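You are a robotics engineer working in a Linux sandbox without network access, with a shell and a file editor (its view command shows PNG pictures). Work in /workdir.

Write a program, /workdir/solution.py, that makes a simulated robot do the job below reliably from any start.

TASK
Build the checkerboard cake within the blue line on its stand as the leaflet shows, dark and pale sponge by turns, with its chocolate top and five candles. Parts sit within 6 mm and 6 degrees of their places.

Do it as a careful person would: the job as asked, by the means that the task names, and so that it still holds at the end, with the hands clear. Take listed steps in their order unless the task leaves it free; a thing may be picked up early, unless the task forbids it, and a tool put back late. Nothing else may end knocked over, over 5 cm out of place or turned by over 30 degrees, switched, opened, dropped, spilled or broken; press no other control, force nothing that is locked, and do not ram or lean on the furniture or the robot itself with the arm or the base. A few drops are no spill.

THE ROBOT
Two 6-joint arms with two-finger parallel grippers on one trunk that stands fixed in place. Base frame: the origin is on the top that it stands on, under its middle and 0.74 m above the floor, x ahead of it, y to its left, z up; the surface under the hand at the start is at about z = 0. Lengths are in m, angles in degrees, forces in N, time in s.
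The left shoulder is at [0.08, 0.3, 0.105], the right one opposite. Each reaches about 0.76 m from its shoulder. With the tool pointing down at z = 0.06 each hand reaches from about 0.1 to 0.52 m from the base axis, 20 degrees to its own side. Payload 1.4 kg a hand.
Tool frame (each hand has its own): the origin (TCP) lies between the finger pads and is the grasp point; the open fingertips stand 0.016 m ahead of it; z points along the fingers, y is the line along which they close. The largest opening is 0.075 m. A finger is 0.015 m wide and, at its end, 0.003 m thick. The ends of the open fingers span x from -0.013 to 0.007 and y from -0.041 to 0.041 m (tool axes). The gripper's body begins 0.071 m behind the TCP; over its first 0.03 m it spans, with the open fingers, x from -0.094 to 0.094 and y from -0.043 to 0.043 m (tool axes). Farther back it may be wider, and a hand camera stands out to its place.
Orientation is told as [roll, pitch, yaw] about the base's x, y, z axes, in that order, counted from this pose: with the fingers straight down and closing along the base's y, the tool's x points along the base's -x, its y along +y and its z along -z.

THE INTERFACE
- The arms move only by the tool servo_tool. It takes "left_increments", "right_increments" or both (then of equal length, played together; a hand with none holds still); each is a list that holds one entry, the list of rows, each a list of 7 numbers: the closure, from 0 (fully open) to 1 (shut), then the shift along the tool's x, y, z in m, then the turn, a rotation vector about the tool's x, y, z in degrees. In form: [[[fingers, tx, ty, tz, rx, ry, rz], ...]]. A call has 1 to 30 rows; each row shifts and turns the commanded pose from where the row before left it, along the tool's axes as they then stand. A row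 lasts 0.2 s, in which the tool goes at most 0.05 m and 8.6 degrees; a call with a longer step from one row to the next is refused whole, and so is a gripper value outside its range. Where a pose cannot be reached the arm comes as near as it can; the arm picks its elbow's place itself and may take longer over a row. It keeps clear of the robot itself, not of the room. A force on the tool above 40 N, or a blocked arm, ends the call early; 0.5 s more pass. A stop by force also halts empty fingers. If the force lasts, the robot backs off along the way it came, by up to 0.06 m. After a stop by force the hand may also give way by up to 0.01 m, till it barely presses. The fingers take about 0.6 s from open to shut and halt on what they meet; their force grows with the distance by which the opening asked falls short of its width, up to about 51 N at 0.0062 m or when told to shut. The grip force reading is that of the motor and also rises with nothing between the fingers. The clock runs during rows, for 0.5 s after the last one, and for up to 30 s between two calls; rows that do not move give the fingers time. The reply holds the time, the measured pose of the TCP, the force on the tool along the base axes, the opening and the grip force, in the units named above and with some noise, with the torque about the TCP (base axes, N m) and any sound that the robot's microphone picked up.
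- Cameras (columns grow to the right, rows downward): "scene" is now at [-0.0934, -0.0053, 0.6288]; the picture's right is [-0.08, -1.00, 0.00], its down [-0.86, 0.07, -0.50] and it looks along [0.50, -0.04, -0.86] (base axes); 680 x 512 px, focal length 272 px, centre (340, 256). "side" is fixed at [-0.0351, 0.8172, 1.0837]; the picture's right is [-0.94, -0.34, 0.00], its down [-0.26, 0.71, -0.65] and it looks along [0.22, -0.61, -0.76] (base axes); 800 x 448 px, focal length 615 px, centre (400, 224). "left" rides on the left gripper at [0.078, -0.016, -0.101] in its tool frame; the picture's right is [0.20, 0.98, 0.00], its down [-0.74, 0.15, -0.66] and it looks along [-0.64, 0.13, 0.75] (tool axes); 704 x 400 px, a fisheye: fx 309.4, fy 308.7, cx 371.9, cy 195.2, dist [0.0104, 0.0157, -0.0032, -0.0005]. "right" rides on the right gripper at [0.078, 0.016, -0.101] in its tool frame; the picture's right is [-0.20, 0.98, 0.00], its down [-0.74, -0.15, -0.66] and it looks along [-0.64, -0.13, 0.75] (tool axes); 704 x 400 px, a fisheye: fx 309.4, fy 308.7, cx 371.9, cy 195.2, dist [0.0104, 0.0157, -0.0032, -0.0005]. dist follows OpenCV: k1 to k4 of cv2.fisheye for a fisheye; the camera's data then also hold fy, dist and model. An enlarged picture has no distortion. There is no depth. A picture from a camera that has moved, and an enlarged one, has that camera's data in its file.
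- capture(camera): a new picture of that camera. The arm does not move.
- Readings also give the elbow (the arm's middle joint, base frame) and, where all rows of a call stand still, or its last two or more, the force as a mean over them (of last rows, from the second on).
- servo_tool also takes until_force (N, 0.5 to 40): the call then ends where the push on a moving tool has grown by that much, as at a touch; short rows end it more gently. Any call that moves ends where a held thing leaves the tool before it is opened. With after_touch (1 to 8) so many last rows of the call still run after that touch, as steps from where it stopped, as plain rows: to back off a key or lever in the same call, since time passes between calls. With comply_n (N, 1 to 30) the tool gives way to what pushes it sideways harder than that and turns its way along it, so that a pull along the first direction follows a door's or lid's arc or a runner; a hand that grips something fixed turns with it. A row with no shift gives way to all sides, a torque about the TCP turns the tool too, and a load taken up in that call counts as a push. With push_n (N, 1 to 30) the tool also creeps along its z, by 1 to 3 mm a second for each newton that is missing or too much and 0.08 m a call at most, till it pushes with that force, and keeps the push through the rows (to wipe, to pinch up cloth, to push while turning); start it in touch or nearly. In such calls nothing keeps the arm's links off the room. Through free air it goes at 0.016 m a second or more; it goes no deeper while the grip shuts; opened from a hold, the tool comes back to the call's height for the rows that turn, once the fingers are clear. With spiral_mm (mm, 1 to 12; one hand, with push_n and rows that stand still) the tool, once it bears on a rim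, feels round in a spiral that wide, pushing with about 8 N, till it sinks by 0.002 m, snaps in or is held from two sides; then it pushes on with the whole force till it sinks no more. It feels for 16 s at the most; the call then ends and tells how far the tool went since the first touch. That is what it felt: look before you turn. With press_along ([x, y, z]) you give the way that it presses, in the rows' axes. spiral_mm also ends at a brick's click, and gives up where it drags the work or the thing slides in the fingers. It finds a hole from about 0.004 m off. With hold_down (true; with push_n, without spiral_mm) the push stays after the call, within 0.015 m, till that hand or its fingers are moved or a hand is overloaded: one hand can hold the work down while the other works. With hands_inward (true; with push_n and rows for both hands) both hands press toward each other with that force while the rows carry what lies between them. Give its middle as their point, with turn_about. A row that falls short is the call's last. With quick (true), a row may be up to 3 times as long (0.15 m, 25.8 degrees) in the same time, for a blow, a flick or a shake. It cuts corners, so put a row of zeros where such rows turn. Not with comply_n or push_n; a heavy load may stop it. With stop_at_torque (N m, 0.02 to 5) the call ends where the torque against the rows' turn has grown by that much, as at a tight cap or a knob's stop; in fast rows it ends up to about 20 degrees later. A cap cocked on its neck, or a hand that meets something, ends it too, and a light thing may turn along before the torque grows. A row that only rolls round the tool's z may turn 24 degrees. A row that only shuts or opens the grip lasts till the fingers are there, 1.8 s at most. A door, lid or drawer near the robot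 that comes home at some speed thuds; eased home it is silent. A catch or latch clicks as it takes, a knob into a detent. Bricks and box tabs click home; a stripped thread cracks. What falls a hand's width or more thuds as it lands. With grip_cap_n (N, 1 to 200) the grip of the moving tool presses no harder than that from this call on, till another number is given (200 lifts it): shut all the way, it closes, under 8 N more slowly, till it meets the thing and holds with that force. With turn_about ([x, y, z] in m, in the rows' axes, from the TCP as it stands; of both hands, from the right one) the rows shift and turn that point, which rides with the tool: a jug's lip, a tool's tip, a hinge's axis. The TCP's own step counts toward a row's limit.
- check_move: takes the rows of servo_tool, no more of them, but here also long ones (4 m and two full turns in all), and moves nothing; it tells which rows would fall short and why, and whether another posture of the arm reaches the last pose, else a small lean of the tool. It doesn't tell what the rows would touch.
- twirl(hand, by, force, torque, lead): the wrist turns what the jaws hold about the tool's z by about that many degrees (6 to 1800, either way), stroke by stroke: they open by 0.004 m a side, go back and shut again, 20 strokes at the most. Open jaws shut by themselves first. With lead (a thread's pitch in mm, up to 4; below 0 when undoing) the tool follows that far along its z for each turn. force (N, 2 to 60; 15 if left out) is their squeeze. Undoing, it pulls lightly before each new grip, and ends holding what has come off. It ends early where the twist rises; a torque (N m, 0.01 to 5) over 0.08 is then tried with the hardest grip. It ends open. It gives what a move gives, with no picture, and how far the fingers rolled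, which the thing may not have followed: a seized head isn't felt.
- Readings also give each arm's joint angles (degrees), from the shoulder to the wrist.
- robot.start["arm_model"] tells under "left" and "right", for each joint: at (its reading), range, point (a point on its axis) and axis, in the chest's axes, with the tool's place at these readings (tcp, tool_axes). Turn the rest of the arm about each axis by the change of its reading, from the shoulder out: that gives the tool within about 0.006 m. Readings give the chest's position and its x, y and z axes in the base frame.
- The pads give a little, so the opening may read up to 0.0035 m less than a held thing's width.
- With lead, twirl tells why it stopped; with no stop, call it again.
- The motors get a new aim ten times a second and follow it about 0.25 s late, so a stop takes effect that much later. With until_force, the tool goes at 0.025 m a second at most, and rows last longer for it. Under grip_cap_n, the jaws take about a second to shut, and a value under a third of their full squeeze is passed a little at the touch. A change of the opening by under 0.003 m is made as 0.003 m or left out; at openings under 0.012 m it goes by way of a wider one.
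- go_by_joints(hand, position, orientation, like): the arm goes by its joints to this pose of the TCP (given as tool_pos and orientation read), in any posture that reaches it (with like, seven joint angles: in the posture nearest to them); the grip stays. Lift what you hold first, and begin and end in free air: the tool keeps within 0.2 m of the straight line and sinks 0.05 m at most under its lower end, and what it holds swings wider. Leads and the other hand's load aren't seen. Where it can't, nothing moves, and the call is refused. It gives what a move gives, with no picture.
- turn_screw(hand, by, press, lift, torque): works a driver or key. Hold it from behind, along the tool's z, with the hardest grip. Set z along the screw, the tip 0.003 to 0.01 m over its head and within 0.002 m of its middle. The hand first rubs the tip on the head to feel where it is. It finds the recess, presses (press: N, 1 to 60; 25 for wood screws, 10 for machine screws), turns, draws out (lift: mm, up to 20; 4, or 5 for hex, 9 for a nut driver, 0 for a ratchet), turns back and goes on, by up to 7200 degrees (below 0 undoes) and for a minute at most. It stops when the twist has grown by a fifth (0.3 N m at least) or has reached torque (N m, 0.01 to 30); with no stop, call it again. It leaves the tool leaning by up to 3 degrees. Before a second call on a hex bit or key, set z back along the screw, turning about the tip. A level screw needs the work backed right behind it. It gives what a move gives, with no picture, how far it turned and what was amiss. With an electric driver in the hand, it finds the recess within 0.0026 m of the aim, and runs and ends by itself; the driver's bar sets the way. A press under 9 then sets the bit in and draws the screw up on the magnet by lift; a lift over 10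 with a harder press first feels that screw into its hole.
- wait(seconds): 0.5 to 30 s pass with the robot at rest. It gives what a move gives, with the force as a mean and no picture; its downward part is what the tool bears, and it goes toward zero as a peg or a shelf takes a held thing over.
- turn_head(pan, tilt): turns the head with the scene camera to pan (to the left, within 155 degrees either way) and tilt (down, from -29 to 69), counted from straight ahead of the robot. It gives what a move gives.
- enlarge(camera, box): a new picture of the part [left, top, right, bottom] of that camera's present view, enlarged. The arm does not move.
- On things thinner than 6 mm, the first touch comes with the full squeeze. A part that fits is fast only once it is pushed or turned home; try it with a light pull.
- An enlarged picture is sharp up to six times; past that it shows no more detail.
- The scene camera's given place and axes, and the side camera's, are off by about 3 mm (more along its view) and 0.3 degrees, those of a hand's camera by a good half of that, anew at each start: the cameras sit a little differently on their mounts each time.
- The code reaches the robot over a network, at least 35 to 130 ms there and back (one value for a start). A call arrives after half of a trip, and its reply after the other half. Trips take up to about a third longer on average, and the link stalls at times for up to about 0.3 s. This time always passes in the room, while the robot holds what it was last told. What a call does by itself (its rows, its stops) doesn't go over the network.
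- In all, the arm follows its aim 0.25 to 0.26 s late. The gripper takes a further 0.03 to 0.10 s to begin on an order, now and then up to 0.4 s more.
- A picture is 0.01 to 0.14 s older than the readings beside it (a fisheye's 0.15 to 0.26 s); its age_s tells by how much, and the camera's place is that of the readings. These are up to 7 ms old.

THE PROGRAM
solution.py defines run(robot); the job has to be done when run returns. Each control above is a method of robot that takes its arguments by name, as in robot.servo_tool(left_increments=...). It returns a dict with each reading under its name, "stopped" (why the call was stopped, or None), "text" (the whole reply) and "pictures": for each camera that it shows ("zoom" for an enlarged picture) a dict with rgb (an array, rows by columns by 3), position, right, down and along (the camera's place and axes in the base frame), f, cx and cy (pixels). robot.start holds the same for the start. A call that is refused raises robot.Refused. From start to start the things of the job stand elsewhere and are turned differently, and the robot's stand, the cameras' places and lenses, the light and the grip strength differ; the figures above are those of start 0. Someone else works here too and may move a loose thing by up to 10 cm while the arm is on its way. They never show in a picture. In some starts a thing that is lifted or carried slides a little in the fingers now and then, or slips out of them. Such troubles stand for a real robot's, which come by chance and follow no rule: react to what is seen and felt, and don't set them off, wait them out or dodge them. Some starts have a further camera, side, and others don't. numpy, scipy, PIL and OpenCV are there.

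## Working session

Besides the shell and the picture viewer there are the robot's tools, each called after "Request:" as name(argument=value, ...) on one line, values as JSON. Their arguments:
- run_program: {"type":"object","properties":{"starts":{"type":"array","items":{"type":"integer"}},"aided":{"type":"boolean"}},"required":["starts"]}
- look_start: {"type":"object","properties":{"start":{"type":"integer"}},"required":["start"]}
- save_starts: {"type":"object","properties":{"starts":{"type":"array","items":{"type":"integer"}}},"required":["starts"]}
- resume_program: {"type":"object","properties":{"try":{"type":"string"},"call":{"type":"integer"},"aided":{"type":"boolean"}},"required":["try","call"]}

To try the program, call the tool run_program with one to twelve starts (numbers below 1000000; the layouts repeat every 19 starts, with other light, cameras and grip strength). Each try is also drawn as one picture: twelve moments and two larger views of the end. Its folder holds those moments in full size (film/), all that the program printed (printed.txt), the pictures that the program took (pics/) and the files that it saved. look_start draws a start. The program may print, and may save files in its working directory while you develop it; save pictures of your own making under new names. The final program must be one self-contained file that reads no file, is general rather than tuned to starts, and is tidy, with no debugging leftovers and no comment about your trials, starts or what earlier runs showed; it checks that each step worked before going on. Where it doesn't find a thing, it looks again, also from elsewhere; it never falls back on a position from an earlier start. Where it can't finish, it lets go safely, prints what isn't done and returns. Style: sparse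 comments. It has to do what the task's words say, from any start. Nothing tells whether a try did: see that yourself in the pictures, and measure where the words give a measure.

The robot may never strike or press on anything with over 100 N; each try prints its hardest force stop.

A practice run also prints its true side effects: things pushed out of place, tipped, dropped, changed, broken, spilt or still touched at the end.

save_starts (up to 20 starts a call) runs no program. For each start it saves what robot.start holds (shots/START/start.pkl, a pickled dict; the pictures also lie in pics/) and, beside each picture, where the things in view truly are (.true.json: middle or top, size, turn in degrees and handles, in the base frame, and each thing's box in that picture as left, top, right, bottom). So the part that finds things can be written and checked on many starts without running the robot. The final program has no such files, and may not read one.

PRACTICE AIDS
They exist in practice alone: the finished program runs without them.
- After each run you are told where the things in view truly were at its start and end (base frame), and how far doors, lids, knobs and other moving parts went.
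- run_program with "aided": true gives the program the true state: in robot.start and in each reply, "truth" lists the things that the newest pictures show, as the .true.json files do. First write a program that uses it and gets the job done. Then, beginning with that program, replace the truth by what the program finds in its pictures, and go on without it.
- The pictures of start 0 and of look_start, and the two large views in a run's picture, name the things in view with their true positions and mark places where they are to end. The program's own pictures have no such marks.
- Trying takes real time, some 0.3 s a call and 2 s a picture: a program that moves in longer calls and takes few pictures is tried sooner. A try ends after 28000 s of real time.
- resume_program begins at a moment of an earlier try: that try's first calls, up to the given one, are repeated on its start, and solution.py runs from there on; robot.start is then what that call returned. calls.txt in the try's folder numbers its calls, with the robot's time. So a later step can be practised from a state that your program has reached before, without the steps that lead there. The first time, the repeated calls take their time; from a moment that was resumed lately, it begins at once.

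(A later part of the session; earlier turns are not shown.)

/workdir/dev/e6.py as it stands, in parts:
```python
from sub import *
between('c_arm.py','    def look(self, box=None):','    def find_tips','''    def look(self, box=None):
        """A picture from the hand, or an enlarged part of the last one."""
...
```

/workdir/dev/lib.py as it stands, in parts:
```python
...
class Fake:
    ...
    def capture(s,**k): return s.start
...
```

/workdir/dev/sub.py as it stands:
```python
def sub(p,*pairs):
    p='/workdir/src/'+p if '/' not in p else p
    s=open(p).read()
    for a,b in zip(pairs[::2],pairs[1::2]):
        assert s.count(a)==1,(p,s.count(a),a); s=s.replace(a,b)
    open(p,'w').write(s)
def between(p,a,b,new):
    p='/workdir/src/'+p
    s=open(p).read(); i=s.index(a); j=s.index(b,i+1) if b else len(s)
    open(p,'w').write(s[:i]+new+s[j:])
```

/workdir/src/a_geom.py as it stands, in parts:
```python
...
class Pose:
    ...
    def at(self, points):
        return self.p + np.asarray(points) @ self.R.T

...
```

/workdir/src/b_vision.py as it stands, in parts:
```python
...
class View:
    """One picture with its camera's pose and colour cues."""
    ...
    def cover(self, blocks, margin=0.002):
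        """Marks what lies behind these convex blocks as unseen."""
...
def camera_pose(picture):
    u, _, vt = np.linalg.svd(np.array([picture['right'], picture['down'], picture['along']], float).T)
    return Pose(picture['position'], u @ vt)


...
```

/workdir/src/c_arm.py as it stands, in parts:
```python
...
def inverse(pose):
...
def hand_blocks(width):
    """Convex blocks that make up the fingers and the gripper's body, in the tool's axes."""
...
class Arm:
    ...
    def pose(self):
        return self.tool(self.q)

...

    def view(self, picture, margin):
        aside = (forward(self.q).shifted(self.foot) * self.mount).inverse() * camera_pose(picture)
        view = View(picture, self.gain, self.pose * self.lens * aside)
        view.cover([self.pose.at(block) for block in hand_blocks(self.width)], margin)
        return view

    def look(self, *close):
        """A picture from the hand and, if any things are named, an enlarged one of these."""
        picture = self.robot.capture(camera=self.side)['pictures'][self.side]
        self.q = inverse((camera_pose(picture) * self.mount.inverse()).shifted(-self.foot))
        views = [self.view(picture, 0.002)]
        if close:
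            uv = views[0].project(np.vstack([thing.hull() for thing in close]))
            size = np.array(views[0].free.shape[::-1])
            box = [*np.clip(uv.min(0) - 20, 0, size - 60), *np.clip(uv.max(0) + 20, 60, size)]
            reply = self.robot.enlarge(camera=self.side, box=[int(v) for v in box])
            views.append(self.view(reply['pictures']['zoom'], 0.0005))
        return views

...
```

```bash
cd /workdir; cat src/b_vision.py; cat dev/hooks.py dev/x_full.py
```

```text
# ---------------------------------------------------------------- vision

COARSE = (0.008, 0.005, 0.003, 0.0015, 0.001)
FINE = (0.003, 0.002, 0.001, 0.0007, 0.0005)


class View:
    """One picture with its camera's pose and colour cues."""

    def __init__(self, picture, gain=np.ones(3), pose=None):
        self.rgb, self.gain = np.asarray(picture['rgb']), gain
        self.pose = pose or camera_pose(picture)
        self.eye = self.pose.p
        self.f = np.array([picture['f'], picture.get('fy', picture['f'])])
        self.centre = np.array([picture['cx'], picture['cy']]) - 0.5
        self.dist = picture['dist'] if picture.get('model') == 'fisheye' else None
        self.image = cv2.GaussianBlur(self.rgb.astype(np.float32), (0, 0), 0.7)
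        self.free = np.zeros(self.rgb.shape[:2], np.uint8)
        self.free[3:-3, 3:-3] = 1
        if self.dist is not None:
            rows, cols = np.indices(self.free.shape)
            self.free[np.hypot(cols - self.centre[0], rows - self.centre[1]) > 1.11 * self.f[0]] = 0
        self.cues = None
        self.number = Log.me.pic if Log.me else 0  #dev

    def project(self, points):
        q = self.pose.local(points)
        if self.dist is None:
            return q[..., :2] / np.maximum(q[..., 2:], 1e-3) * self.f + self.centre
        r = np.maximum(norm(q[..., :2]), 1e-9)
        a = np.arctan2(r, q[..., 2])
        return q[..., :2] * (a * np.polyval([*self.dist[::-1], 1], a * a) / r)[..., None] * self.f + self.centre

    def rays(self, uv):
        m = (np.asarray(uv, float) - self.centre) / self.f
        r = np.maximum(norm(m), 1e-9)
        a = np.arctan(r) if self.dist is None else r
        for _ in range(0 if self.dist is None else 8):
            a = r / np.polyval([*self.dist[::-1], 1], a * a)
        return np.concatenate([m * (np.sin(a) / r)[..., None], np.cos(a)[..., None]], -1) @ self.pose.R.T

    def cover(self, blocks, margin=0.002):
        """Marks what lies behind these convex blocks as unseen."""
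        for block in blocks:
            if self.pose.local(block)[:, 2].min() > 0.01:
                hull = cv2.convexHull(np.int32(np.clip(self.project(block), -9000, 9000)))
                cv2.fillConvexPoly(self.free, hull, 0)
                width = 2 * margin * self.f[0] / norm(block.mean(0) - self.eye)
                cv2.polylines(self.free, [hull], True, 0, int(np.clip(width, 1, 60)))

    def seen(self, uv):
        return sample(self.free, uv, cv2.INTER_NEAREST) > 0

    def cue(self, name):
        if self.cues is None:
            image = cv2.GaussianBlur(self.image, (0, 0), 0.7) * np.float32(self.gain)
            L, A, B = cv2.split(cv2.cvtColor(np.clip(image / 255, 0, 1), cv2.COLOR_RGB2Lab))
            r, g, b = cv2.split(np.log(image + 6))
            self.cues = {'dark': ramp(r - g - 0.55 * (g - b), 0.09, 0.18) * ramp(L, 50, 42) * ramp(g - b, -0.02, 0.08),
                         'pale': ramp(2 * g - r - b, 0.18, 0.32) * ramp(L, 6, 16),
                         'pink': ramp(A - 1.2 * B, 6, 12) * ramp(A, 12, 17),
                         'blue': ramp(b - r, -0.05, 0.2),
                         'knob': r + b - 2 * g,
                         'stripe': b - r,
                         'line': np.float32(2.5) * (b - r),
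                         'glaze': np.float32(-1.2) * g,
                         'shade': np.float32(-1.6) * g}
        return self.cues[name]


def camera_pose(picture):
    u, _, vt = np.linalg.svd(np.array([picture['right'], picture['down'], picture['along']], float).T)
    return Pose(picture['position'], u @ vt)


def sample(image, uv, how=cv2.INTER_LINEAR):
    flat = np.float32(uv).reshape(-1, 2)
    padded = np.zeros((len(flat) // 512 + 1, 512, 2), np.float32)
    padded.reshape(-1, 2)[:len(flat)] = flat
    values = cv2.remap(image, padded, None, how, borderMode=cv2.BORDER_REPLICATE)
    return values.reshape(-1, *image.shape[2:])[:len(flat)].reshape(np.shape(uv)[:-1] + image.shape[2:])


def ground_points(x, y, z):
    X, Y = np.meshgrid(x, y, indexing='ij')
    return np.stack([X, Y, np.full(X.shape, z)], -1)


def white_balance(view, y):
    """Gains that bring the wood around this part of the table to a standard colour."""
    uv = view.project(ground_points(np.arange(0.22, 0.52, 0.004), np.arange(y - 0.3, y + 0.3, 0.004), BOARD_Z))
    c = sample(view.image, uv)[view.seen(uv)] + 1
    red, yellow = np.log(c[:, 0] / c[:, 1]), np.log(c[:, 1] / c[:, 2])
    wood = c[(c[:, 1] > 120) & (c[:, 0] < 245) & (yellow > 0.18) & (yellow < 0.47) & (red > 0) & (red < 0.4)]
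    if len(wood) < 100:
        return view.gain
    gain = np.array([190, 160, 118]) / np.median(wood, 0)
    return gain / gain[1]


def spokes(count):
    a = np.linspace(0, 2 * np.pi, count, endpoint=False)
    return np.c_[np.cos(a), np.sin(a), 0 * a]


def contour(profile, eye, count):
    """Points, tangents and outward directions where a turned (r, z) profile is seen against what lies behind."""
    u = spokes(count)
    profile = np.array(profile, float)
    faces = unit((np.roll(profile, -1, 0) - profile)[:, ::-1] * [1, -1])
    found = []
    for (r, z), before, after in zip(profile, np.roll(faces, 1, 0), faces):
        P = r * u + z * UP
        m, n = before[0] * u + before[1] * UP, after[0] * u + after[1] * UP
        edge = (((eye - P) * m).sum(1) * ((eye - P) * n).sum(1) < 0) & (r > 0)
        found.append(np.stack([P, np.cross(UP, u), m + n], 1)[edge])
    return np.concatenate(found)


def circle(centre, r, count):
    u = spokes(count)
    return np.stack([centre + r * u, np.cross(UP, u), u], 1)


def flanks(r, heights, eye):
    d = max(norm(eye[:2]), 1.01 * r)
    a = np.arctan2(eye[1], eye[0]) + np.array([1, -1]) * np.arccos(r / d)
    return np.array([[r * u + z * UP, UP, u] for u in np.c_[np.cos(a), np.sin(a), [0, 0]] for z in heights])


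def winding(points):
    """Where points on a candle lie in the period of its two spiral stripes, which begins with the blue."""
    return (points[..., 2] / STRIPE - np.arctan2(points[..., 1], points[..., 0]) / np.pi) % 1


def candle_edges(eye, low):
    """The borders of the blue on a candle, from this height on."""
    a = np.arctan2(eye[1], eye[0]) + np.radians(np.arange(-56, 57, 14))
    u = np.c_[np.cos(a), np.sin(a), 0 * a]
    stripes = np.concatenate([
        np.stack([CANDLE_R * u + np.outer(STRIPE * (k + edge + a / np.pi), UP),
                  CANDLE_R * np.cross(UP, u) + STRIPE / np.pi * UP, side * UP + 0 * u], 1)
        for k in range(-2, 7) for edge, side in ((0, -1), (BLUE_SHARE, 1))])
    rim = np.concatenate([flanks(CANDLE_R, np.arange(0.001, CANDLE_L - 0.002, 0.001), eye), contour(
        [(0, 0), (CANDLE_R, 0), (CANDLE_R, CANDLE_L - 0.0015), (0.0022, CANDLE_L), (0, CANDLE_L)], eye, 48)])
    stripes = stripes[abs(stripes[:, 0, 2] - CANDLE_L / 2 + 0.001) < CANDLE_L / 2 - 0.002]
    edges = np.concatenate([stripes, rim[abs(winding(rim[:, 0]) - BLUE_SHARE / 2) < BLUE_SHARE / 2 - 0.07]])
    return edges[edges[:, 0, 2] >= low]


def outline(thing, eye, held):
    """The thing's edges in its own axes, as (colour cue, edges). The hand shades the top of a round that it holds."""
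    if thing.kind == 'stand':
        return [('line', circle(0 * UP, LINE_R, 150))]
    if thing.kind == 'top':
        knob = contour([(0, DISC_H), (KNOB_R, DISC_H), (KNOB_R, KNOB_H), (0, KNOB_H)], eye, 48)
        disc = contour([(0, 0.0013), (DISC_R, 0.0013), (DISC_R, DISC_H), (0, DISC_H)], eye, 90)
        return [('glaze', disc), ('shade', np.concatenate([circle(h, HOLE_R, 20) for h in HOLES])),
                ('knob', np.concatenate([knob, flanks(KNOB_R, np.linspace(0.008, 0.02, 6), eye)]))]
    if thing.kind == 'hole':
        return [('shade', circle(HOLE_DEPTH * UP, HOLE_R, 48))]
    if thing.kind == 'candle':
        return [('stripe', candle_edges(eye, 0 if held else SOCKET))]
    r, R = SPONGE[thing.kind]
    b, h = BEVEL, LAYER
    inner = [(r + b, h), (r, h - b), (r, b), (r + b, 0)] if r else [(0, h), (0, 0)]
    edges = contour([(R - b, 0), (R, b), (R, h - b), (R - b, h)] + inner, eye, 96)
    edges = [(thing.tone, np.concatenate([edges, flanks(R, np.linspace(0.005, h - 0.005, 5), eye)]))]
    if held and not r:
        crease = circle(h * UP, R - b, 72)
        edges.append(('shade', crease[crease[:, 2, :2] @ unit(eye[:2]) > 0.55]))
    return edges


def find_edges(view, cue, uv, out, reach, scale):
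    """Offset along `out` of the best edge near each point, and how clear it is."""
    width = np.clip(0.0026 * np.median(scale), 2.5, 12) if cue == 'line' else 2.5
    k = int(round(2 * width))
    t = np.arange(-np.ceil(reach.max() + width + 2), np.ceil(reach.max() + width + 2) + 0.1, 0.5)
    path = uv[:, None] + out[:, None] * t[:, None]
    member = gaussian_filter1d(sample(view.cue(cue), path), 1.5, axis=1)
    inside, outside = np.roll(member, k, 1), np.roll(member, -k, 1)
    if cue == 'line':
        member = gaussian_filter1d(member, 0.3 * k, axis=1)
        clear = np.clip(member - np.maximum(inside, outside), 0, 1)
        peak = member - (inside + outside) / 2
        score = clear
    else:
        clear = np.clip(inside - outside, 0, 1)
        peak = norm(gaussian_filter1d(sample(view.image, path), 1.4, axis=1, order=1))
        score = np.sqrt(peak) * (0.02 + clear)
    score = score * (abs(t) <= reach[:, None]) * np.exp(-0.5 * (t / reach[:, None]) ** 2) * view.seen(path)
    n, i = np.arange(len(uv)), np.clip(score.argmax(1), 1, len(t) - 2)
    for _ in range(3):
        i = np.clip(i + (peak[n, i + 1] > peak[n, i]) * 1 - (peak[n, i - 1] > peak[n, i]), 1, len(t) - 2)
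    a, b, c = peak[n, i - 1], peak[n, i], peak[n, i + 1]
    return t[i] + 0.25 * np.clip((a - c) / np.minimum(a - 2 * b + c, -1e-9), -2, 2), ramp(clear[n, i], 0.08, 0.4)


def backed(eye, points, things, tone):
    """Whether the first thing that is seen in the direction of each point has this tone."""
    depths = [np.full(len(points), 1e9)] + [thing.entry(eye, points) for thing in things]
    return np.array([False] + [thing.tone == tone for thing in things])[np.argmin(depths, 0)]


def match(view, things, others, reach, held=False):
    """Visible edge points of the things, each with the picture's edge that belongs to it."""
    rows, scene = [], [*things, *others]
    for thing in things:
        for cue, edges in outline(thing, thing.pose.local(view.eye), held):
            P, along, away = thing.pose.at(edges[:, 0]), edges[:, 1] @ thing.pose.R.T, edges[:, 2] @ thing.pose.R.T
            uv = view.project(P)
            shown = view.seen(uv) & (view.pose.local(P)[:, 2] > 0.02)
            for other in scene:
                shown &= other.entry(view.eye, P) >= 1
            if cue in ('dark', 'pale', 'glaze'):
                step = unit(np.cross(along, P - view.eye))
                step *= 0.0015 * np.sign((step * away).sum(1, keepdims=True))
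                shown &= ~backed(view.eye, P + step, scene, thing.tone)
                shown &= ~backed(view.eye, P - step, [other for other in scene if other is not thing], thing.tone)
            if not shown.any():
                continue
            P, along, away, uv = P[shown], along[shown], away[shown], uv[shown]
            out = unit(view.project(P + 1e-4 * along) - uv)[:, ::-1] * [1, -1]
            out *= np.sign(((view.project(P + 1e-4 * away) - uv) * out).sum(1, keepdims=True))
            scale = view.f[0] / norm(P - view.eye)
            offset, clear = find_edges(view, cue, uv, out, np.maximum(reach * scale, 1.5), scale)
            rows.append(np.c_[P, uv + out * offset[:, None], out, clear, scale])
    return np.concatenate(rows) if rows else np.zeros((0, 9))


def squashed(jaws, share):
    """The map that shrinks a soft thing to this share of its size along the line on which the jaws close."""
    return jaws * Pose(0 * UP, np.diag([1, share, 1])) * jaws.inverse()


class Fit:
    """Moves things as one body till their edges lie on those of the pictures.

    `shift` (m) and `tilt` (degrees) say how far the first thing may be from where it was thought to be.
    A soft thing that is held in `jaws` looks squashed to about the share `squash`, which is fitted too.
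    """

    def __init__(self, views, things, others=(), shift=0.01, tilt=5., reaches=COARSE, jaws=None, squash=None):
        keep_fit(self, views, things, others, shift, tilt, reaches, jaws, squash)  #dev
        start = things[0].pose
        spin = {'top': 10., 'candle': 80 * np.min(shift) / STRIPE}.get(things[0].kind, 0.01)
        sigma = np.r_[shift * np.ones(3), np.radians([tilt, tilt, spin]), 12 * np.max(shift)]
        x = np.zeros(7)
        self.things, self.squash, self.quality, self.count, self.spread = things, squash, 0., 0, np.ones(7)

        def motion(x, shown=True):
            moved = start * Pose(x[:3], turn(x[3:6])) * start.inverse()
            return squashed(jaws, squash + x[6]) * moved if squash and shown else moved

        def misses(x):
            uv = np.concatenate([view.project(motion(x).at(P)) for view, P in zip(views, points)])
            return ((uv - data[:, 3:5]) * data[:, 5:7]).sum(1)

        for reach in reaches:
            moved = [thing.put(motion(x) * thing.pose) for thing in things]
            found = [match(view, moved, others, reach, bool(jaws)) for view in views]
            data, points = np.concatenate(found), [motion(x).local(rows[:, :3]) for rows in found]
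            if len(data) < 12:
                return
            noise = np.maximum(0.5, 0.25 * reach * data[:, 8])
            for _ in range(5):
                e = misses(x)
                J = np.array([misses(x + 1e-6 * step) - e for step in np.eye(7)]).T / 1e-6
                w = data[:, 7] / (1 + (e / noise) ** 2) / (2 * noise) ** 2
                information = J.T @ (J * w[:, None]) + np.diag(sigma ** -2.)
                x = x - np.linalg.solve(information, J.T @ (w * e) + x / sigma ** 2)
        self.things, self.squash = [thing.put(motion(x, False) * thing.pose) for thing in things], squash and squash + x[6]
        good = data[:, 7] * (abs(misses(x)) < np.maximum(1., 0.0005 * data[:, 8]))
        self.quality, self.count = good.mean(), good.sum()
        self.spread = np.sqrt(np.diag(np.linalg.inv(information)))

    @property
    def pose(self):
        return self.things[0].pose


def candidates(view, kind, tone, centre, span, foot, most=4):
    """Places on a level where the picture shows something like this thing, the best first."""
    cue, R, low, high = {'stand': ('blue', LINE_R, 0, 0), 'top': ('pink', KNOB_R, DISC_H, KNOB_H)}.get(kind) or (
        tone, SPONGE[kind][1], 0, LAYER)
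    z, cell, step, band = foot + (low + high) / 2, 0.0015, 0.003, 0.005
    corner = centre[:2] - span - R - 0.05
    size = 2 * (span + R + 0.05)
    uv = view.project(ground_points(*(c + np.arange(0, size, cell) for c in corner), z))
    seen = np.float32(view.seen(uv))
    member = sample(view.cue(cue), uv) * seen
    C = ground_points(*(c + np.arange(-span, span, step) for c in centre[:2]), z)[..., :2]
    shear = (C - view.eye[:2]) / max(view.eye[2] - z, 0.02) * (high - low) / 2
    if kind == 'stand':
        member = cv2.GaussianBlur(cv2.dilate(member, np.ones((4, 4))), (0, 0), 1)
    total, shown = 0, 0
    for u in spokes(24)[:, :2]:
        rim = C + R * u + shear * np.sign(shear @ u)[..., None] - corner
        inner, outer = (((rim + k * band * u) / cell)[..., ::-1] for k in ((0, 2.5) if kind == 'stand' else (-1, 1)))
        both = sample(seen, inner) * sample(seen, outer)
        total, shown = total + both * (sample(member, inner) - sample(member, outer)), shown + both
    score = gaussian_filter1d(gaussian_filter1d(total / np.maximum(shown, 12), 1, axis=0), 1, axis=1)
    peaks = np.argwhere((score == maximum_filter(score, 9)) & (score > 0.25))
    return sorted(((score[i, j], np.r_[C[i, j], foot]) for i, j in peaks), key=lambda c: -c[0])[:most]


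def top_turn(view, pose):
    """The pose turned so that its rosettes lie on the bright spots."""
    options = [pose * Pose(0 * UP, turn(UP * np.radians(a))) for a in range(-36, 36, 3)]
    dots = np.concatenate([h + 0.008 * spokes(8) - 0.005 * UP for h in HOLES])
    uvs = [view.project(option.at(dots)) for option in options]
    return options[int(np.argmax([(sample(view.image[..., 1], uv) * view.seen(uv)).sum() for uv in uvs]))]


def detect(view, kind, tone, centre, span, feet, others=(), most=4, tilt=4.):
    """All things of this kind within `span` of `centre` that stand on one of these levels, the clearest first."""
    found = []
    for _, p in sorted((c for z in feet for c in candidates(view, kind, tone, centre, span, z, most)),
                       key=lambda c: -c[0])[:most + len(feet) - 1]:
        pose = top_turn(view, Pose(p)) if kind == 'top' else Pose(p)
        fit = Fit([view], [Thing(kind, tone, pose)], others, 0.015, max(tilt, 10. * (kind == 'small')),
                  (0.012, 0.008, 0.005, 0.003, 0.002, 0.0015, 0.001))
        if fit.quality > 0.5 and fit.count > 30:
            found.append(fit)
    found.sort(key=lambda fit: -fit.quality)
    return [a for i, a in enumerate(found) if all(norm(a.pose.p - b.pose.p) > 0.03 for b in found[:i])]


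def wound(view, pose, free):
    """The candle's pose, spun till its stripes lie on those of the picture and, if its foot is free, slid to that."""
    eye = pose.local(view.eye)
    a, z = np.meshgrid(np.arctan2(eye[1], eye[0]) + np.linspace(-0.9, 0.9, 9), np.arange(-0.012, CANDLE_L - 0.003, 0.0003))
    P = np.stack([CANDLE_R * np.cos(a), CANDLE_R * np.sin(a), z], -1)
    uv = view.project(pose.at(P))
    blue = (sample(view.cue('blue'), uv) - 0.5) * view.seen(uv)
    phase = np.angle((blue * (z > (0.004 if free else SOCKET)) * np.exp(2j * np.pi * winding(P))).sum()) / (2 * np.pi)
    gain = (blue * (abs(wrap(winding(P) - phase, 1)) < BLUE_SHARE / 2 - 0.05) * (z < 0.012)).sum(1)
    foot = z[np.cumsum(gain).argmin(), 0] * free
    return (pose * Pose(foot * UP)).spun(180 * (foot / STRIPE - phase + BLUE_SHARE / 2))


def fit_part(views, thing, others, shift, tilt, jaws=None, squash=None, wind=True):
    if thing.kind != 'candle':
        return Fit(views, [thing], others, shift, tilt, COARSE, jaws, squash)
    pose = wound(views[-1], thing.pose, bool(jaws)) if wind else thing.pose
    return Fit(views, [thing.put(pose)], others, shift, tilt, FINE, jaws)


def upright_candles(view, centre, span, foot):
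    """Upright candles whose feet are at this height, as (score, thing), the clearest first."""
    C = ground_points(*(c + np.arange(-span, span, 0.0015) for c in centre[:2]), foot)
    across = unit(np.cross(UP, C - view.eye))
    blue = cv2.GaussianBlur(view.cue('blue'), (0, 0), 1)

    def mean(heights, offset=0.):
        uv = view.project((C + offset * across)[..., None, :] + np.outer(heights, UP))
        return (sample(blue, uv) * view.seen(uv)).mean(-1)

    body = np.linspace(SOCKET, CANDLE_L, 24)
    beyond = np.r_[np.linspace(-0.006, 0.006, 4), CANDLE_L + np.linspace(0.007, 0.019, 4)]
    score = mean(body, 0.0015) + mean(body, -0.0015) - mean(body, 0.008) - mean(body, -0.008) - mean(beyond)
    score = np.minimum(score, 3 * np.minimum(mean(body[:12]), mean(body[12:])))
    peaks = np.argwhere((score == maximum_filter(score, 25)) & (score > 0.45))
    return sorted(((score[i, j], Thing('candle', None, Pose(C[i, j]))) for i, j in peaks), key=lambda c: -c[0])


def colour_share(view, thing, others):
    """How much of the sponge's upper face has its colour in the picture."""
    r, R = SPONGE[thing.kind]
    P = thing.pose.at(np.concatenate([rho * spokes(40) + LAYER * UP for rho in np.linspace(r + 0.005, R - 0.005, 4)]))
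    uv = view.project(P)
    shown = view.seen(uv) & np.all([other.entry(view.eye, P) >= 1 for other in (thing, *others)], 0)
    return 1 - ((sample(view.cue(thing.tone), uv) < 0.3) & shown).sum() / max(shown.sum(), 1)


def blue_share(view, candle):
    """How much of the candle's middle line is blue in the picture."""
    uv = view.project(candle.pose.at(np.outer(np.linspace(SOCKET, CANDLE_L, 40), UP)))
    return sample(view.cue('blue'), uv).mean()


def levelled(pose, eye, z):
    """The pose made level and slid along the line of sight to this height."""
    ray = pose.p - eye
    return Pose(pose.p + ray * (z - pose.p[2]) / ray[2], align(pose.axis, UP) @ pose.R)
import pickle, time
np.set_printoptions(precision=1, suppress=True, linewidth=200)
class Log:
    me = None
    def __init__(s, robot):
        s._r = robot; s.Refused = robot.Refused; s.start = robot.start; s.n = 0; s.pic = 0; s.truth = robot.start.get('truth'); Log.me = s
        s._f = open('log.pkl', 'wb'); s._t = open('notes.txt', 'w'); s._put('start', {}, robot.start); s.t0 = time.time()
    def _put(s, name, kw, r):
        q = {k: v for k, v in r.items() if k not in ('pictures', 'text')}
        q['pictures'] = {c: {k: v for k, v in p.items() if k != 'rgb'} for c, p in r.get('pictures', {}).items()}
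        s.pic += len(q['pictures']); s.last = {**getattr(s, '__dict__').get('last', {}), **r}
        if r.get('truth'): s.truth = r['truth']
        still = name == 'servo_tool' and not any(any(row[1:]) for k, v in kw.items() if 'incr' in k for row in v[0])
        if r.get('stopped') and not still or 'sound' in r.get('text', '').lower() or 'hear' in r.get('text', '').lower():
            q['text'] = r.get('text'); note('TEXT', r.get('stopped'), [l for l in r['text'].splitlines() if 'sound' in l.lower() or 'hear' in l.lower()])
        pickle.dump((s.n, name, kw, q), s._f); s._f.flush()
    def __getattr__(s, name):
        def call(**kw):
            s.n += 1
            r = getattr(s._r, name)(**kw)
            s._put(name, kw, r)
            return r
        return call
def note(*a):
    s = Log.me
    if s: print(f'c{s.n} p{s.pic}' + (f' [{time.time() - s.t0:.0f}s cpu {time.process_time():.0f}]' if a[0] in ('PLAN', 'END') else ''), *[round(float(x), 2) if isinstance(x, (float, np.floating)) else x for x in a], file=s._t, flush=True)
def keep(tag, **kw):
    s = Log.me
    if s: pickle.dump((s.n, 'note:' + tag, dict(kw, pic=s.pic), {}), s._f); s._f.flush()
NAMES={'birthday candle':('candle',None),'cake stand':('stand',None),'chocolate cake top':('top','dark'),'chocolate sponge round':('round','dark'),'vanilla sponge round':('round','pale'),'large chocolate sponge ring':('large','dark'),'large vanilla sponge ring':('large','pale'),'small chocolate sponge ring':('small','dark'),'small vanilla sponge ring':('small','pale')}
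def true_of(t):
    s = Log.me
    if not s or not s.truth: return None
    T = s.truth['things'] if isinstance(s.truth, dict) else s.truth
    T = [x for x in T if NAMES.get(x['name']) == (t.kind, t.tone)]
    mid = t.pose.at([0, 0, {'stand': -.02, 'top': .012, 'candle': .035}.get(t.kind, .013)])
    return (min(T, key=lambda x: norm(x['centre'] - mid)), mid) if T else None
def miss(t):
    r = true_of(t)
    return '' if r is None else f"| true {np.array(r[0]['centre']) * 1e3} t{r[0].get('tilt')} miss {(r[1] - r[0]['centre']) * 1e3}"
def true_rel(t, b):
    ref = b.cake[10] if t.kind == 'candle' else b.cake[-1] if t.kind in ('small', 'round') else b.stand
    if not true_of(t) or not true_of(ref): return ''
    if t.kind != 'candle':
        return f"| true rel {(np.array(true_of(t)[0]['centre']) - true_of(ref)[0]['centre']) * 1e3 - [0, 0, (ref is b.stand) * (33 + 26 * ((len(b.cake) - 1) // 3) - (t.kind == 'top') * 1.5)]} t{true_of(t)[0]['tilt']}"
    top = true_of(b.cake[10])[0]; c = np.array(true_of(t)[0]['centre']) - [0, 0, .035]
    holes = np.array(top['centre']) + (HOLES * [1, 1, 0]) @ turn(UP * np.radians(wrap(top['yaw'] + 90, 72))).T + [0, 0, -.0118 + .005]
    return f'| true rel {(c - holes[norm(c - holes).argmin()]) * 1e3}'
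import zlib
def pack(t): return (t.kind, t.tone, t.pose.p, t.pose.R)
def keep_fit(fit, views, things, others, shift, tilt, reaches, jaws, squash):
    if Log.me and len(reaches) < 7:
        keep('fit', views=[(v.number, v.gain, v.pose.p, v.pose.R, zlib.compress(v.free.tobytes(), 1)) for v in views], things=[pack(t) for t in things], others=[pack(t) for t in others], shift=shift, tilt=tilt, reaches=reaches, jaws=jaws and (jaws.p, jaws.R), squash=squash)
def freeze(b):
    def conv(o):
        if isinstance(o, Hold): return None
        if isinstance(o, (Pose, Thing, Arm)): return {'__c': type(o).__name__, **{k: conv(v) for k, v in vars(o).items() if k != 'robot'}}
        if isinstance(o, (list, tuple)): return type(o)(conv(v) for v in o)
        if isinstance(o, dict): return {k: conv(v) for k, v in o.items() if k != 'rgb'}
        return o
    keep('state', state={k: conv(v) for k, v in vars(b).items() if k != 'robot'})
def thaw(state, robot):
    def conv(o):
        if isinstance(o, dict) and '__c' in o:
            x = object.__new__(globals()[o['__c']]); vars(x).update({k: conv(v) for k, v in o.items() if k != '__c'})
            if o['__c'] == 'Arm': x.robot = robot
            return x
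        if isinstance(o, (list, tuple)): return type(o)(conv(v) for v in o)
        if isinstance(o, dict): return {k: conv(v) for k, v in o.items()}
        return o
    b = object.__new__(Baker); vars(b).update(conv(state)); b.robot = robot
    return b
def guarded(f):
    def run(robot):
        import traceback
        try: f(robot)
        except Exception as e:
            note('CRASH', traceback.format_exc()); print('CRASH', repr(e)[:150], traceback.extract_tb(e.__traceback__)[-1].lineno)
    return run
RESUME = None
def begin(robot):
    import base64
    b = thaw(pickle.loads(base64.b64decode(RESUME)), robot) if RESUME else Baker(robot)
    for a in b.arms: vars(a).setdefault('bias', np.zeros(3)); vars(a).setdefault('hold', None)
    if 'home' not in vars(b): b.home = Pose([b.middle, b.stand.pose.p[1], PLATE_Z])
    vars(b).setdefault('tries', 0); vars(b).setdefault('stray', None)
    if b.stray: b.stray = min(b.loose, key=lambda t: norm(t.pose.p - b.stray.pose.p))
    return b
MOST, UNTIL = int('__MOST__'), int('__UNTIL__')
@guarded
def run(robot):
    robot = Log(robot)
    b = begin(robot); last = []
    for k in range(14):
        try:
            if k or not RESUME: b.take_stock()
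            if b.done:
                print('finished', round(b.top_offset * 1e3, 1)); note('END'); return
            while not b.done:
                if len(b.cake) > UNTIL: print('until'); return
                freeze(b); b.add()
        except (Trouble, robot.Refused) as e:
            note('TROUBLE', e); print(len(b.cake) - 1, str(e)[:100])
            last.append((len(b.cake), str(e)))
            if last[-3:] == [last[-1]] * 3 or len(last) >= MOST: break
    print('gave up')
```

```bash
cd /workdir; for d in runs/043_* runs/041_*; do echo -n "$d: "; awk '/PLAN/ {p=$0} /gripped/ { if (p ~ /round/) { n=split(p,a," "); t=(p ~ /pale/)?"p":"d"; printf "%s %s/%s  ", t, $4, $5 } }' $d/notes.txt; echo; done; for d in runs/043_*; do grep -h TROUBLE $d/notes.txt | sed "s|^|$(basename $d) |"; done
```

```text
runs/043_start59: d 41.8/2.0  p 41.2/2.1  d 40.9/2.2  
runs/043_start60: d 40.8/2.7  p 40.0/2.9  d 42.1/2.2  
runs/043_start61: d 41.0/2.1  p 41.6/2.3  d 40.8/2.5  
runs/043_start62: d 41.4/2.2  p 41.4/2.3  d 40.7/3.5  
runs/043_start63: d 40.9/2.7  p 42.2/1.5  d 41.6/2.8  
runs/043_start64: d 41.8/1.9  p 40.9/2.9  d 42.0/1.6  
runs/043_start65: d 41.7/2.0  p 42.0/1.9  d 42.0/1.9  
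runs/043_start66: d 41.4/2.7  p 40.8/2.8  d 41.0/2.7  
runs/043_start67: d 39.8/3.4  p 41.5/2.3  d 42.0/1.9  
runs/043_start68: d 40.9/2.2  p 42.2/1.8  p 41.8/1.6  p 41.3/2.2  d 40.7/2.7  
runs/043_start71: d 41.2/2.0  p 40.9/2.8  d 40.9/3.0  
runs/043_start72: d 41.4/2.3  p 41.8/1.8  d 41.9/2.0  
runs/041_start50: d 41.4/2.5  p 40.7/2.8  p 41.4/2.0  d 39.9/3.2  
runs/041_start51: d 41.3/2.3  p 41.3/2.1  d 41.3/3.4  
runs/041_start57: d 40.9/2.0  p 41.4/2.8  d 41.6/1.8  
runs/041_start58: d 40.8/3.8  p 41.4/1.9  d 41.4/2.5  
043_start61 c84 p38 TROUBLE the pale small ring is not where it was
043_start61 c617 p232 TROUBLE the candle cannot be lined up
043_start61 c690 p264 TROUBLE the candle cannot be lined up
043_start64 c304 p112 TROUBLE the dark large ring has not stayed in its place
043_start66 c222 p85 TROUBLE the pale round has not stayed in its place
043_start66 c412 p152 TROUBLE the dark top has not stayed in its place
043_start68 c277 p111 TROUBLE the right hand cannot reach its goal
043_start68 c342 p134 TROUBLE the right hand cannot reach its goal
043_start71 c383 p140 TROUBLE the dark top has not stayed in its place
043_start71 c427 p155 TROUBLE the dark top has not stayed in its place
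```

```bash
cd /workdir/dev; cat > /tmp/ed100.py <<'EOF'
from sub import *
between('c_arm.py', "    def view(self, picture, margin):", "        if close:\n", '''    def view(self, picture, pose, margin):
        view = View(picture, self.gain, pose)
        view.cover([self.pose.at(block) for block in hand_blocks(self.width)], margin)
        return view

    def look(self, *close):
        """A picture from the hand and, if any things are named, an enlarged one of these."""
        picture = self.robot.capture(camera=self.side)['pictures'][self.side]
        views = [self.view(picture, self.pose * self.lens, 0.002)]
''')
sub('c_arm.py', """            reply = self.robot.enlarge(camera=self.side, box=[int(v) for v in box])
            views.append(self.view(reply['pictures']['zoom'], 0.0005))
""", """            zoom = self.robot.enlarge(camera=self.side, box=[int(v) for v in box])['pictures']['zoom']
            views.append(self.view(zoom, views[0].pose * camera_pose(picture).inverse() * camera_pose(zoom), 0.0005))
""")
EOF
cat sub.py; PYTHONPATH=/workdir/dev python3 /tmp/ed100.py; sed -n 112,135p /workdir/src/c_arm.py; cat t70.py | head -40
```

```text
def sub(p,*pairs):
    p='/workdir/src/'+p if '/' not in p else p
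    s=open(p).read()
    for a,b in zip(pairs[::2],pairs[1::2]):
        assert s.count(a)==1,(p,s.count(a),a); s=s.replace(a,b)
    open(p,'w').write(s)
def between(p,a,b,new):
    p='/workdir/src/'+p
    s=open(p).read(); i=s.index(a); j=s.index(b,i+1) if b else len(s)
    open(p,'w').write(s[:i]+new+s[j:])
        return norm(forward(q).at(hand)[:, None] - arm).min() - 0.06

    def blocks(self):
        joints = np.vstack([0 * UP, skeleton(self.q + self.error[:6])]) + self.foot
        cube = box(*[(-0.02, 0.02)] * 3)
        links = [np.vstack([a + cube, b + cube]) for a, b in zip(joints, [*joints[1:], self.pose.at(WRIST * [1, 0, 0.6])])]
        return links + [self.pose.at(b) for b in (*hand_blocks(self.width), self.points(self.width)[-13:])]

    def view(self, picture, pose, margin):
        view = View(picture, self.gain, pose)
        view.cover([self.pose.at(block) for block in hand_blocks(self.width)], margin)
        return view

    def look(self, *close):
        """A picture from the hand and, if any things are named, an enlarged one of these."""
        picture = self.robot.capture(camera=self.side)['pictures'][self.side]
        views = [self.view(picture, self.pose * self.lens, 0.002)]
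        if close:
            uv = views[0].project(np.vstack([thing.hull() for thing in close]))
            size = np.array(views[0].free.shape[::-1])
            box = [*np.clip(uv.min(0) - 20, 0, size - 60), *np.clip(uv.max(0) + 20, 60, size)]
            zoom = self.robot.enlarge(camera=self.side, box=[int(v) for v in box])['pictures']['zoom']
            views.append(self.view(zoom, views[0].pose * camera_pose(picture).inverse() * camera_pose(zoom), 0.0005))
        return views
from lib import *
for d in sorted(glob.glob('/workdir/runs/043*')):
    L=load(d.split('/')[-1]); M={'left':[],'right':[]}; last=None
    for n,name,kw,r in L:
        if name in('servo_tool','wait'): last=(n,r)
        if name=='capture' and last and kw['camera']!='scene' and n-last[0]==1:
            s=kw['camera']; R = Rotation.from_euler('xyz', last[1][f'{s}_orientation'], True).as_matrix() @ DOWN
            m=Pose(last[1][f'{s}_tool_pos'],R).inverse()*camera_pose(r['pictures'][s]); M[s].append(np.r_[m.p*1e3,np.degrees(turn_vector(m.R))])
    out=[]
    for s in ('right','left'):
        A=np.array(M[s])
        if len(A)>5: out+=[s[0],(A[0]-np.median(A,0))[:3],'sd',A[:,:3].std(0),'med',np.median(A,0)[:3]]
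    print(d[-7:],*out)
```

```bash
cd /workdir; cat dev/n.sh; grep -n "PLAN dark top" runs/043_start71/notes.txt; awk '/PLAN dark top/ {f=1} /PLAN candle/ {f=0} f' runs/043_start71/notes.txt | grep -E "PLAN|error|down|cross|seat|TROUBLE|gripped|slid" | cut -c1-190
```

```text
#!/bin/bash
# n.sh RUN FROMCALL TOCALL [regex] [width]
sed -E 's/ +/ /g; s/\[ /[/g; s/ \]/]/g; s/np.float64//g' /workdir/runs/$1*/notes.txt | awk -v a=$2 -v b=$3 '{n=substr($1,2)+0} n>=a && n<=b' | grep -E "${4:-.}" | grep -v " off " | cut -c1-${5:-190}
449:c349 p128 [1218s cpu 26] PLAN dark top right 0.59 lean 20.0  None
507:c390 p143 [1349s cpu 30] PLAN dark top right 1.36 lean 20.0  None
563:c434 p158 [1490s cpu 34] PLAN dark top right 1.36 lean 20.0  None
c349 p128 [1218s cpu 26] PLAN dark top right 0.59 lean 20.0  None
c361 p132   gripped 32.1 3.5
c363 p133   slid? 0.84 132.08 [(np.float64(0.84), 132), (np.float64(0.84), 132), (np.float64(0.84), 132), (np.float64(0.44), 70), (np.float64(0.84), 132), (np.float64(0.16), 18), (np.float64
c363 p133   slid 0.51 0.82
c365 p134  error [-5.7 -3.1 10.7] 2.3 | true rel [-7.   1.  19.5] t2
c372 p136   cross 0.89 111.98 gap [ 0.5  0.6  0.3 -0. ] step [0.7 0.5 0.1] parallax 35.51 0.86
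c372 p136  error [-1.   0.9 -0.1] 0.31 | true rel [-3.   4.   7.5] t1
c375 p137  error [-0.3  0.2  0.1] 0.16 | true rel [-3.   4.   8.5] t1
c379 p139   cross 0.89 103.0 gap [-0.1 -0.  -0.1  0. ] step [-0.2  0.   0. ] parallax 35.45 0.86
c379 p139  down [-0.7  0.5  3. ] 0.45 -3.0 | true rel [-3.   4.   0.5] t0
c383 p140   seat 0.87 159.51 [-2.7  3.4 -1.2] 0.26 [] | true [ 415. -217.  144.] t0 miss [ 2.  -2.  -0.5]
c383 p140 TROUBLE the dark top has not stayed in its place
c388 p142   seat 0.83 167.93 [-2.   2.9 -0.4] 0.34 [] | true [ 415. -217.  144.] t0 miss [ 1.6 -2.6 -0.4]
c390 p143 [1349s cpu 30] PLAN dark top right 1.36 lean 20.0  None
c406 p147   gripped 31.2 6.4
c408 p148   slid 0.4 0.79
c410 p149  error [-5.7 -0.7 10.8] 1.14 | true rel [-6.   5.  19.5] t1
c417 p151   cross 0.77 59.47 gap [ 0.2 -0.2  0.2 -0. ] step [ 0.1 -0.2  0.2] parallax 17.72 0.82
c417 p151  error [ 0.  -1.7 -0.8] 0.44 | true rel [0.  4.  7.5] t1
c419 p152  error [-0.9 -0.5 -0.1] 0.23 | true rel [-1.   5.   8.5] t0
c423 p154   cross 0.75 57.33 gap [0.2 0.1 0.2 0.1] step [0.3 0.1 0.1] parallax 17.79 0.82
c423 p154  down [ 0.6 -0.2  3. ] 0.5 -3.0 | true rel [0.  6.  0.5] t0
c427 p155   seat 0.85 148.34 [-0.5  5.4 -1. ] 0.4 [] | true [ 417. -215.  144.] t0 miss [ 2.4 -2.6 -0.2]
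c427 p155 TROUBLE the dark top has not stayed in its place
c432 p157   seat 0.82 162.32 [ 0.2  5.1 -0.4] 0.64 [] | true [ 417. -215.  144.] t0 miss [ 1.8 -2.5 -0.4]
c434 p158 [1490s cpu 34] PLAN dark top right 1.36 lean 20.0  None
c448 p162   gripped 32.7 3.8
c450 p163   slid 0.5 0.99
c452 p164  error [-4.9  1.5 11.3] 0.93 | true rel [-4.   1.  20.5] t1
c458 p166   cross 0.76 57.6 gap [ 0.1 -0.4  0.2 -0. ] step [ 0.  -0.3  0.3] parallax 18.15 0.85
c458 p166  error [-0.7 -1.8 -0.1] 0.39 | true rel [ 0.  -2.   8.5] t0
c463 p167  error [-1.   0.2 -0.1] 0.22 | true rel [0.  0.  8.5] t1
c467 p169   cross 0.75 56.61 gap [ 0.2  0.3  0.1 -0.1] step [ 0.4  0.2 -0.1] parallax 18.46 0.85
c467 p169  down [0.1 0.1 3. ] 0.39 -3.0 | true rel [1.  0.  0.5] t0
c471 p170   seat 0.86 165.6 [-0.2  0.5 -0.7] 0.71 [] | true [ 418. -220.  144.] t0 miss [ 1.7 -2.6 -0.5]
```

```bash
cd /workdir; for d in runs/043_* runs/041_*; do echo "$(basename $d)"; awk '/PLAN dark top/ {f=1} /PLAN candle/ {f=0} f' $d/notes.txt | grep -E " down| seat" | cut -c1-150 | tail -2; done
```

```text
043_start59
c358 p132  down [-0.1  1.2  3. ] 0.36 -3.0 | true rel [1.  1.  0.5] t0
c362 p133   seat 0.85 153.08 [ 0.7  1.1 -0.8] 0.71 [] | true [ 417. -229.  144.] t0 miss [ 4.6 -3.   0.2]
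043_start60
c365 p137  down [-1.  -0.1  3. ] 0.54 -3.0 | true rel [-1.   0.   0.5] t0
c369 p138   seat 0.83 156.92 [-0.3 -0.3 -1.4] 1.16 [] | true [415. -58. 144.] t0 miss [ 2.2  7.3 -1.4]
043_start61
c446 p158  down [-1.3 -0.3  3. ] 0.39 -3.0 | true rel [ 0.  -1.   0.5] t0
c450 p159   seat 0.84 157.49 [-0.9 -0.3 -0.4] 0.47 [] | true [417. -71. 144.] t0 miss [ 1.1  1.4 -0.5]
043_start62
c375 p140  down [ 0.1 -0.1  3. ] 0.69 -3.0 | true rel [0.  0.  0.5] t0
c379 p141   seat 0.85 158.36 [ 1.  -0.3  0.2] 0.87 [] | true [ 417. -270.  144.] t0 miss [-5.6  1.9 -1.3]
043_start63
c334 p130  down [-1.  -0.5  3. ] 0.75 -3.0 | true rel [ 0.  -1.   0.5] t0
c338 p131   seat 0.84 156.91 [-0.4 -0.4 -1.3] 0.47 [] | true [ 417. -271.  144.] t0 miss [ 4.6  1.6 -1.3]
043_start64
c411 p151  down [-0.2 -0.1  3. ] 0.4 -3.0 | true rel [0.  0.  0.5] t0
c415 p152   seat 0.86 161.65 [-0.4  0.1 -0.4] 0.98 [] | true [ 417. -120.  144.] t0 miss [10.2  2.9 -0.9]
043_start65
c368 p139  down [-0.8  1.   3. ] 0.28 -3.0 | true rel [-1.   2.   0.5] t0
c372 p140   seat 0.85 160.84 [-0.8  1.1 -0.9] 0.12 [] | true [ 414. -189.  144.] t0 miss [ 5.8 -4.9 -0.7]
043_start66
c448 p166  down [-0.1 -0.1  3. ] 0.69 -3.0 | true rel [1.  0.  0.5] t0
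c452 p167   seat 0.83 154.15 [ 0.7  0.4 -0.5] 0.79 [] | true [ 418. -120.  144.] t0 miss [-0.7  2.2 -0.7]
043_start67
c378 p144  down [ 0.1 -1.   3. ] 0.86 -3.0 | true rel [ 1.  -1.   0.5] t0
c382 p145   seat 0.82 151.56 [ 0.3 -0.5 -0.4] 0.73 [] | true [418. -71. 144.] t0 miss [ 4.8  2.7 -1.1]
043_start68
c516 p195  down [-0.4 -0.6  3. ] 0.75 -3.0 | true rel [ 1.  -1.   0.5] t0
c520 p196   seat 0.83 153.66 [ 0.1 -0.8 -1.4] 0.67 [] | true [418. -71. 144.] t0 miss [ 1.9  2.6 -1.3]
043_start71
c467 p169  down [0.1 0.1 3. ] 0.39 -3.0 | true rel [1.  0.  0.5] t0
c471 p170   seat 0.86 165.6 [-0.2  0.5 -0.7] 0.71 [] | true [ 418. -220.  144.] t0 miss [ 1.7 -2.6 -0.5]
043_start72
c359 p143  down [-1.4  0.7  3. ] 0.53 -3.0 | true rel [-1.   1.   0.5] t0
c363 p144   seat 0.85 161.23 [-0.7  0.4 -1. ] 0.36 [] | true [ 416. -269.  144.] t0 miss [-3.5  2.3 -0.6]
041_start50
c497 p180  down [-1.4 -0.2  3. ] 0.6 -3.0 | true rel [0.  0.  0.5] t0
c501 p181   seat 0.87 164.83 [ 0.3 -0.1 -1.5] 0.67 [] | true [417. -70. 144.] t0 miss [ 0.7  4.8 -2.3]
041_start51
c388 p145  down [-0.6 -0.2  3. ] 0.97 -3.0 | true rel [ 0.  -1.   0.5] t0
c392 p146   seat 0.87 158.43 [-0.3 -0.2 -0.8] 0.65 [] | true [412. -57. 144.] t0 miss [-1.5 -5.9 -0.3]
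041_start57
c372 p142  down [-0.3  0.4  3. ] 0.46 -3.0 | true rel [1.  0.  0.5] t0
c376 p143   seat 0.86 158.2 [-0.   0.1 -0.2] 1.42 [] | true [418. -70. 144.] t0 miss [-0.4  5.8 -0.1]
041_start58
c405 p156  down [-0.8  0.3  3. ] 0.72 -3.0 | true rel [0.  0.  0.5] t0
c409 p157   seat 0.81 148.8 [ 0.6  0.4 -1. ] 0.76 [] | true [417. -70. 144.] t0 miss [-4.4 -0.6 -0.8]
```

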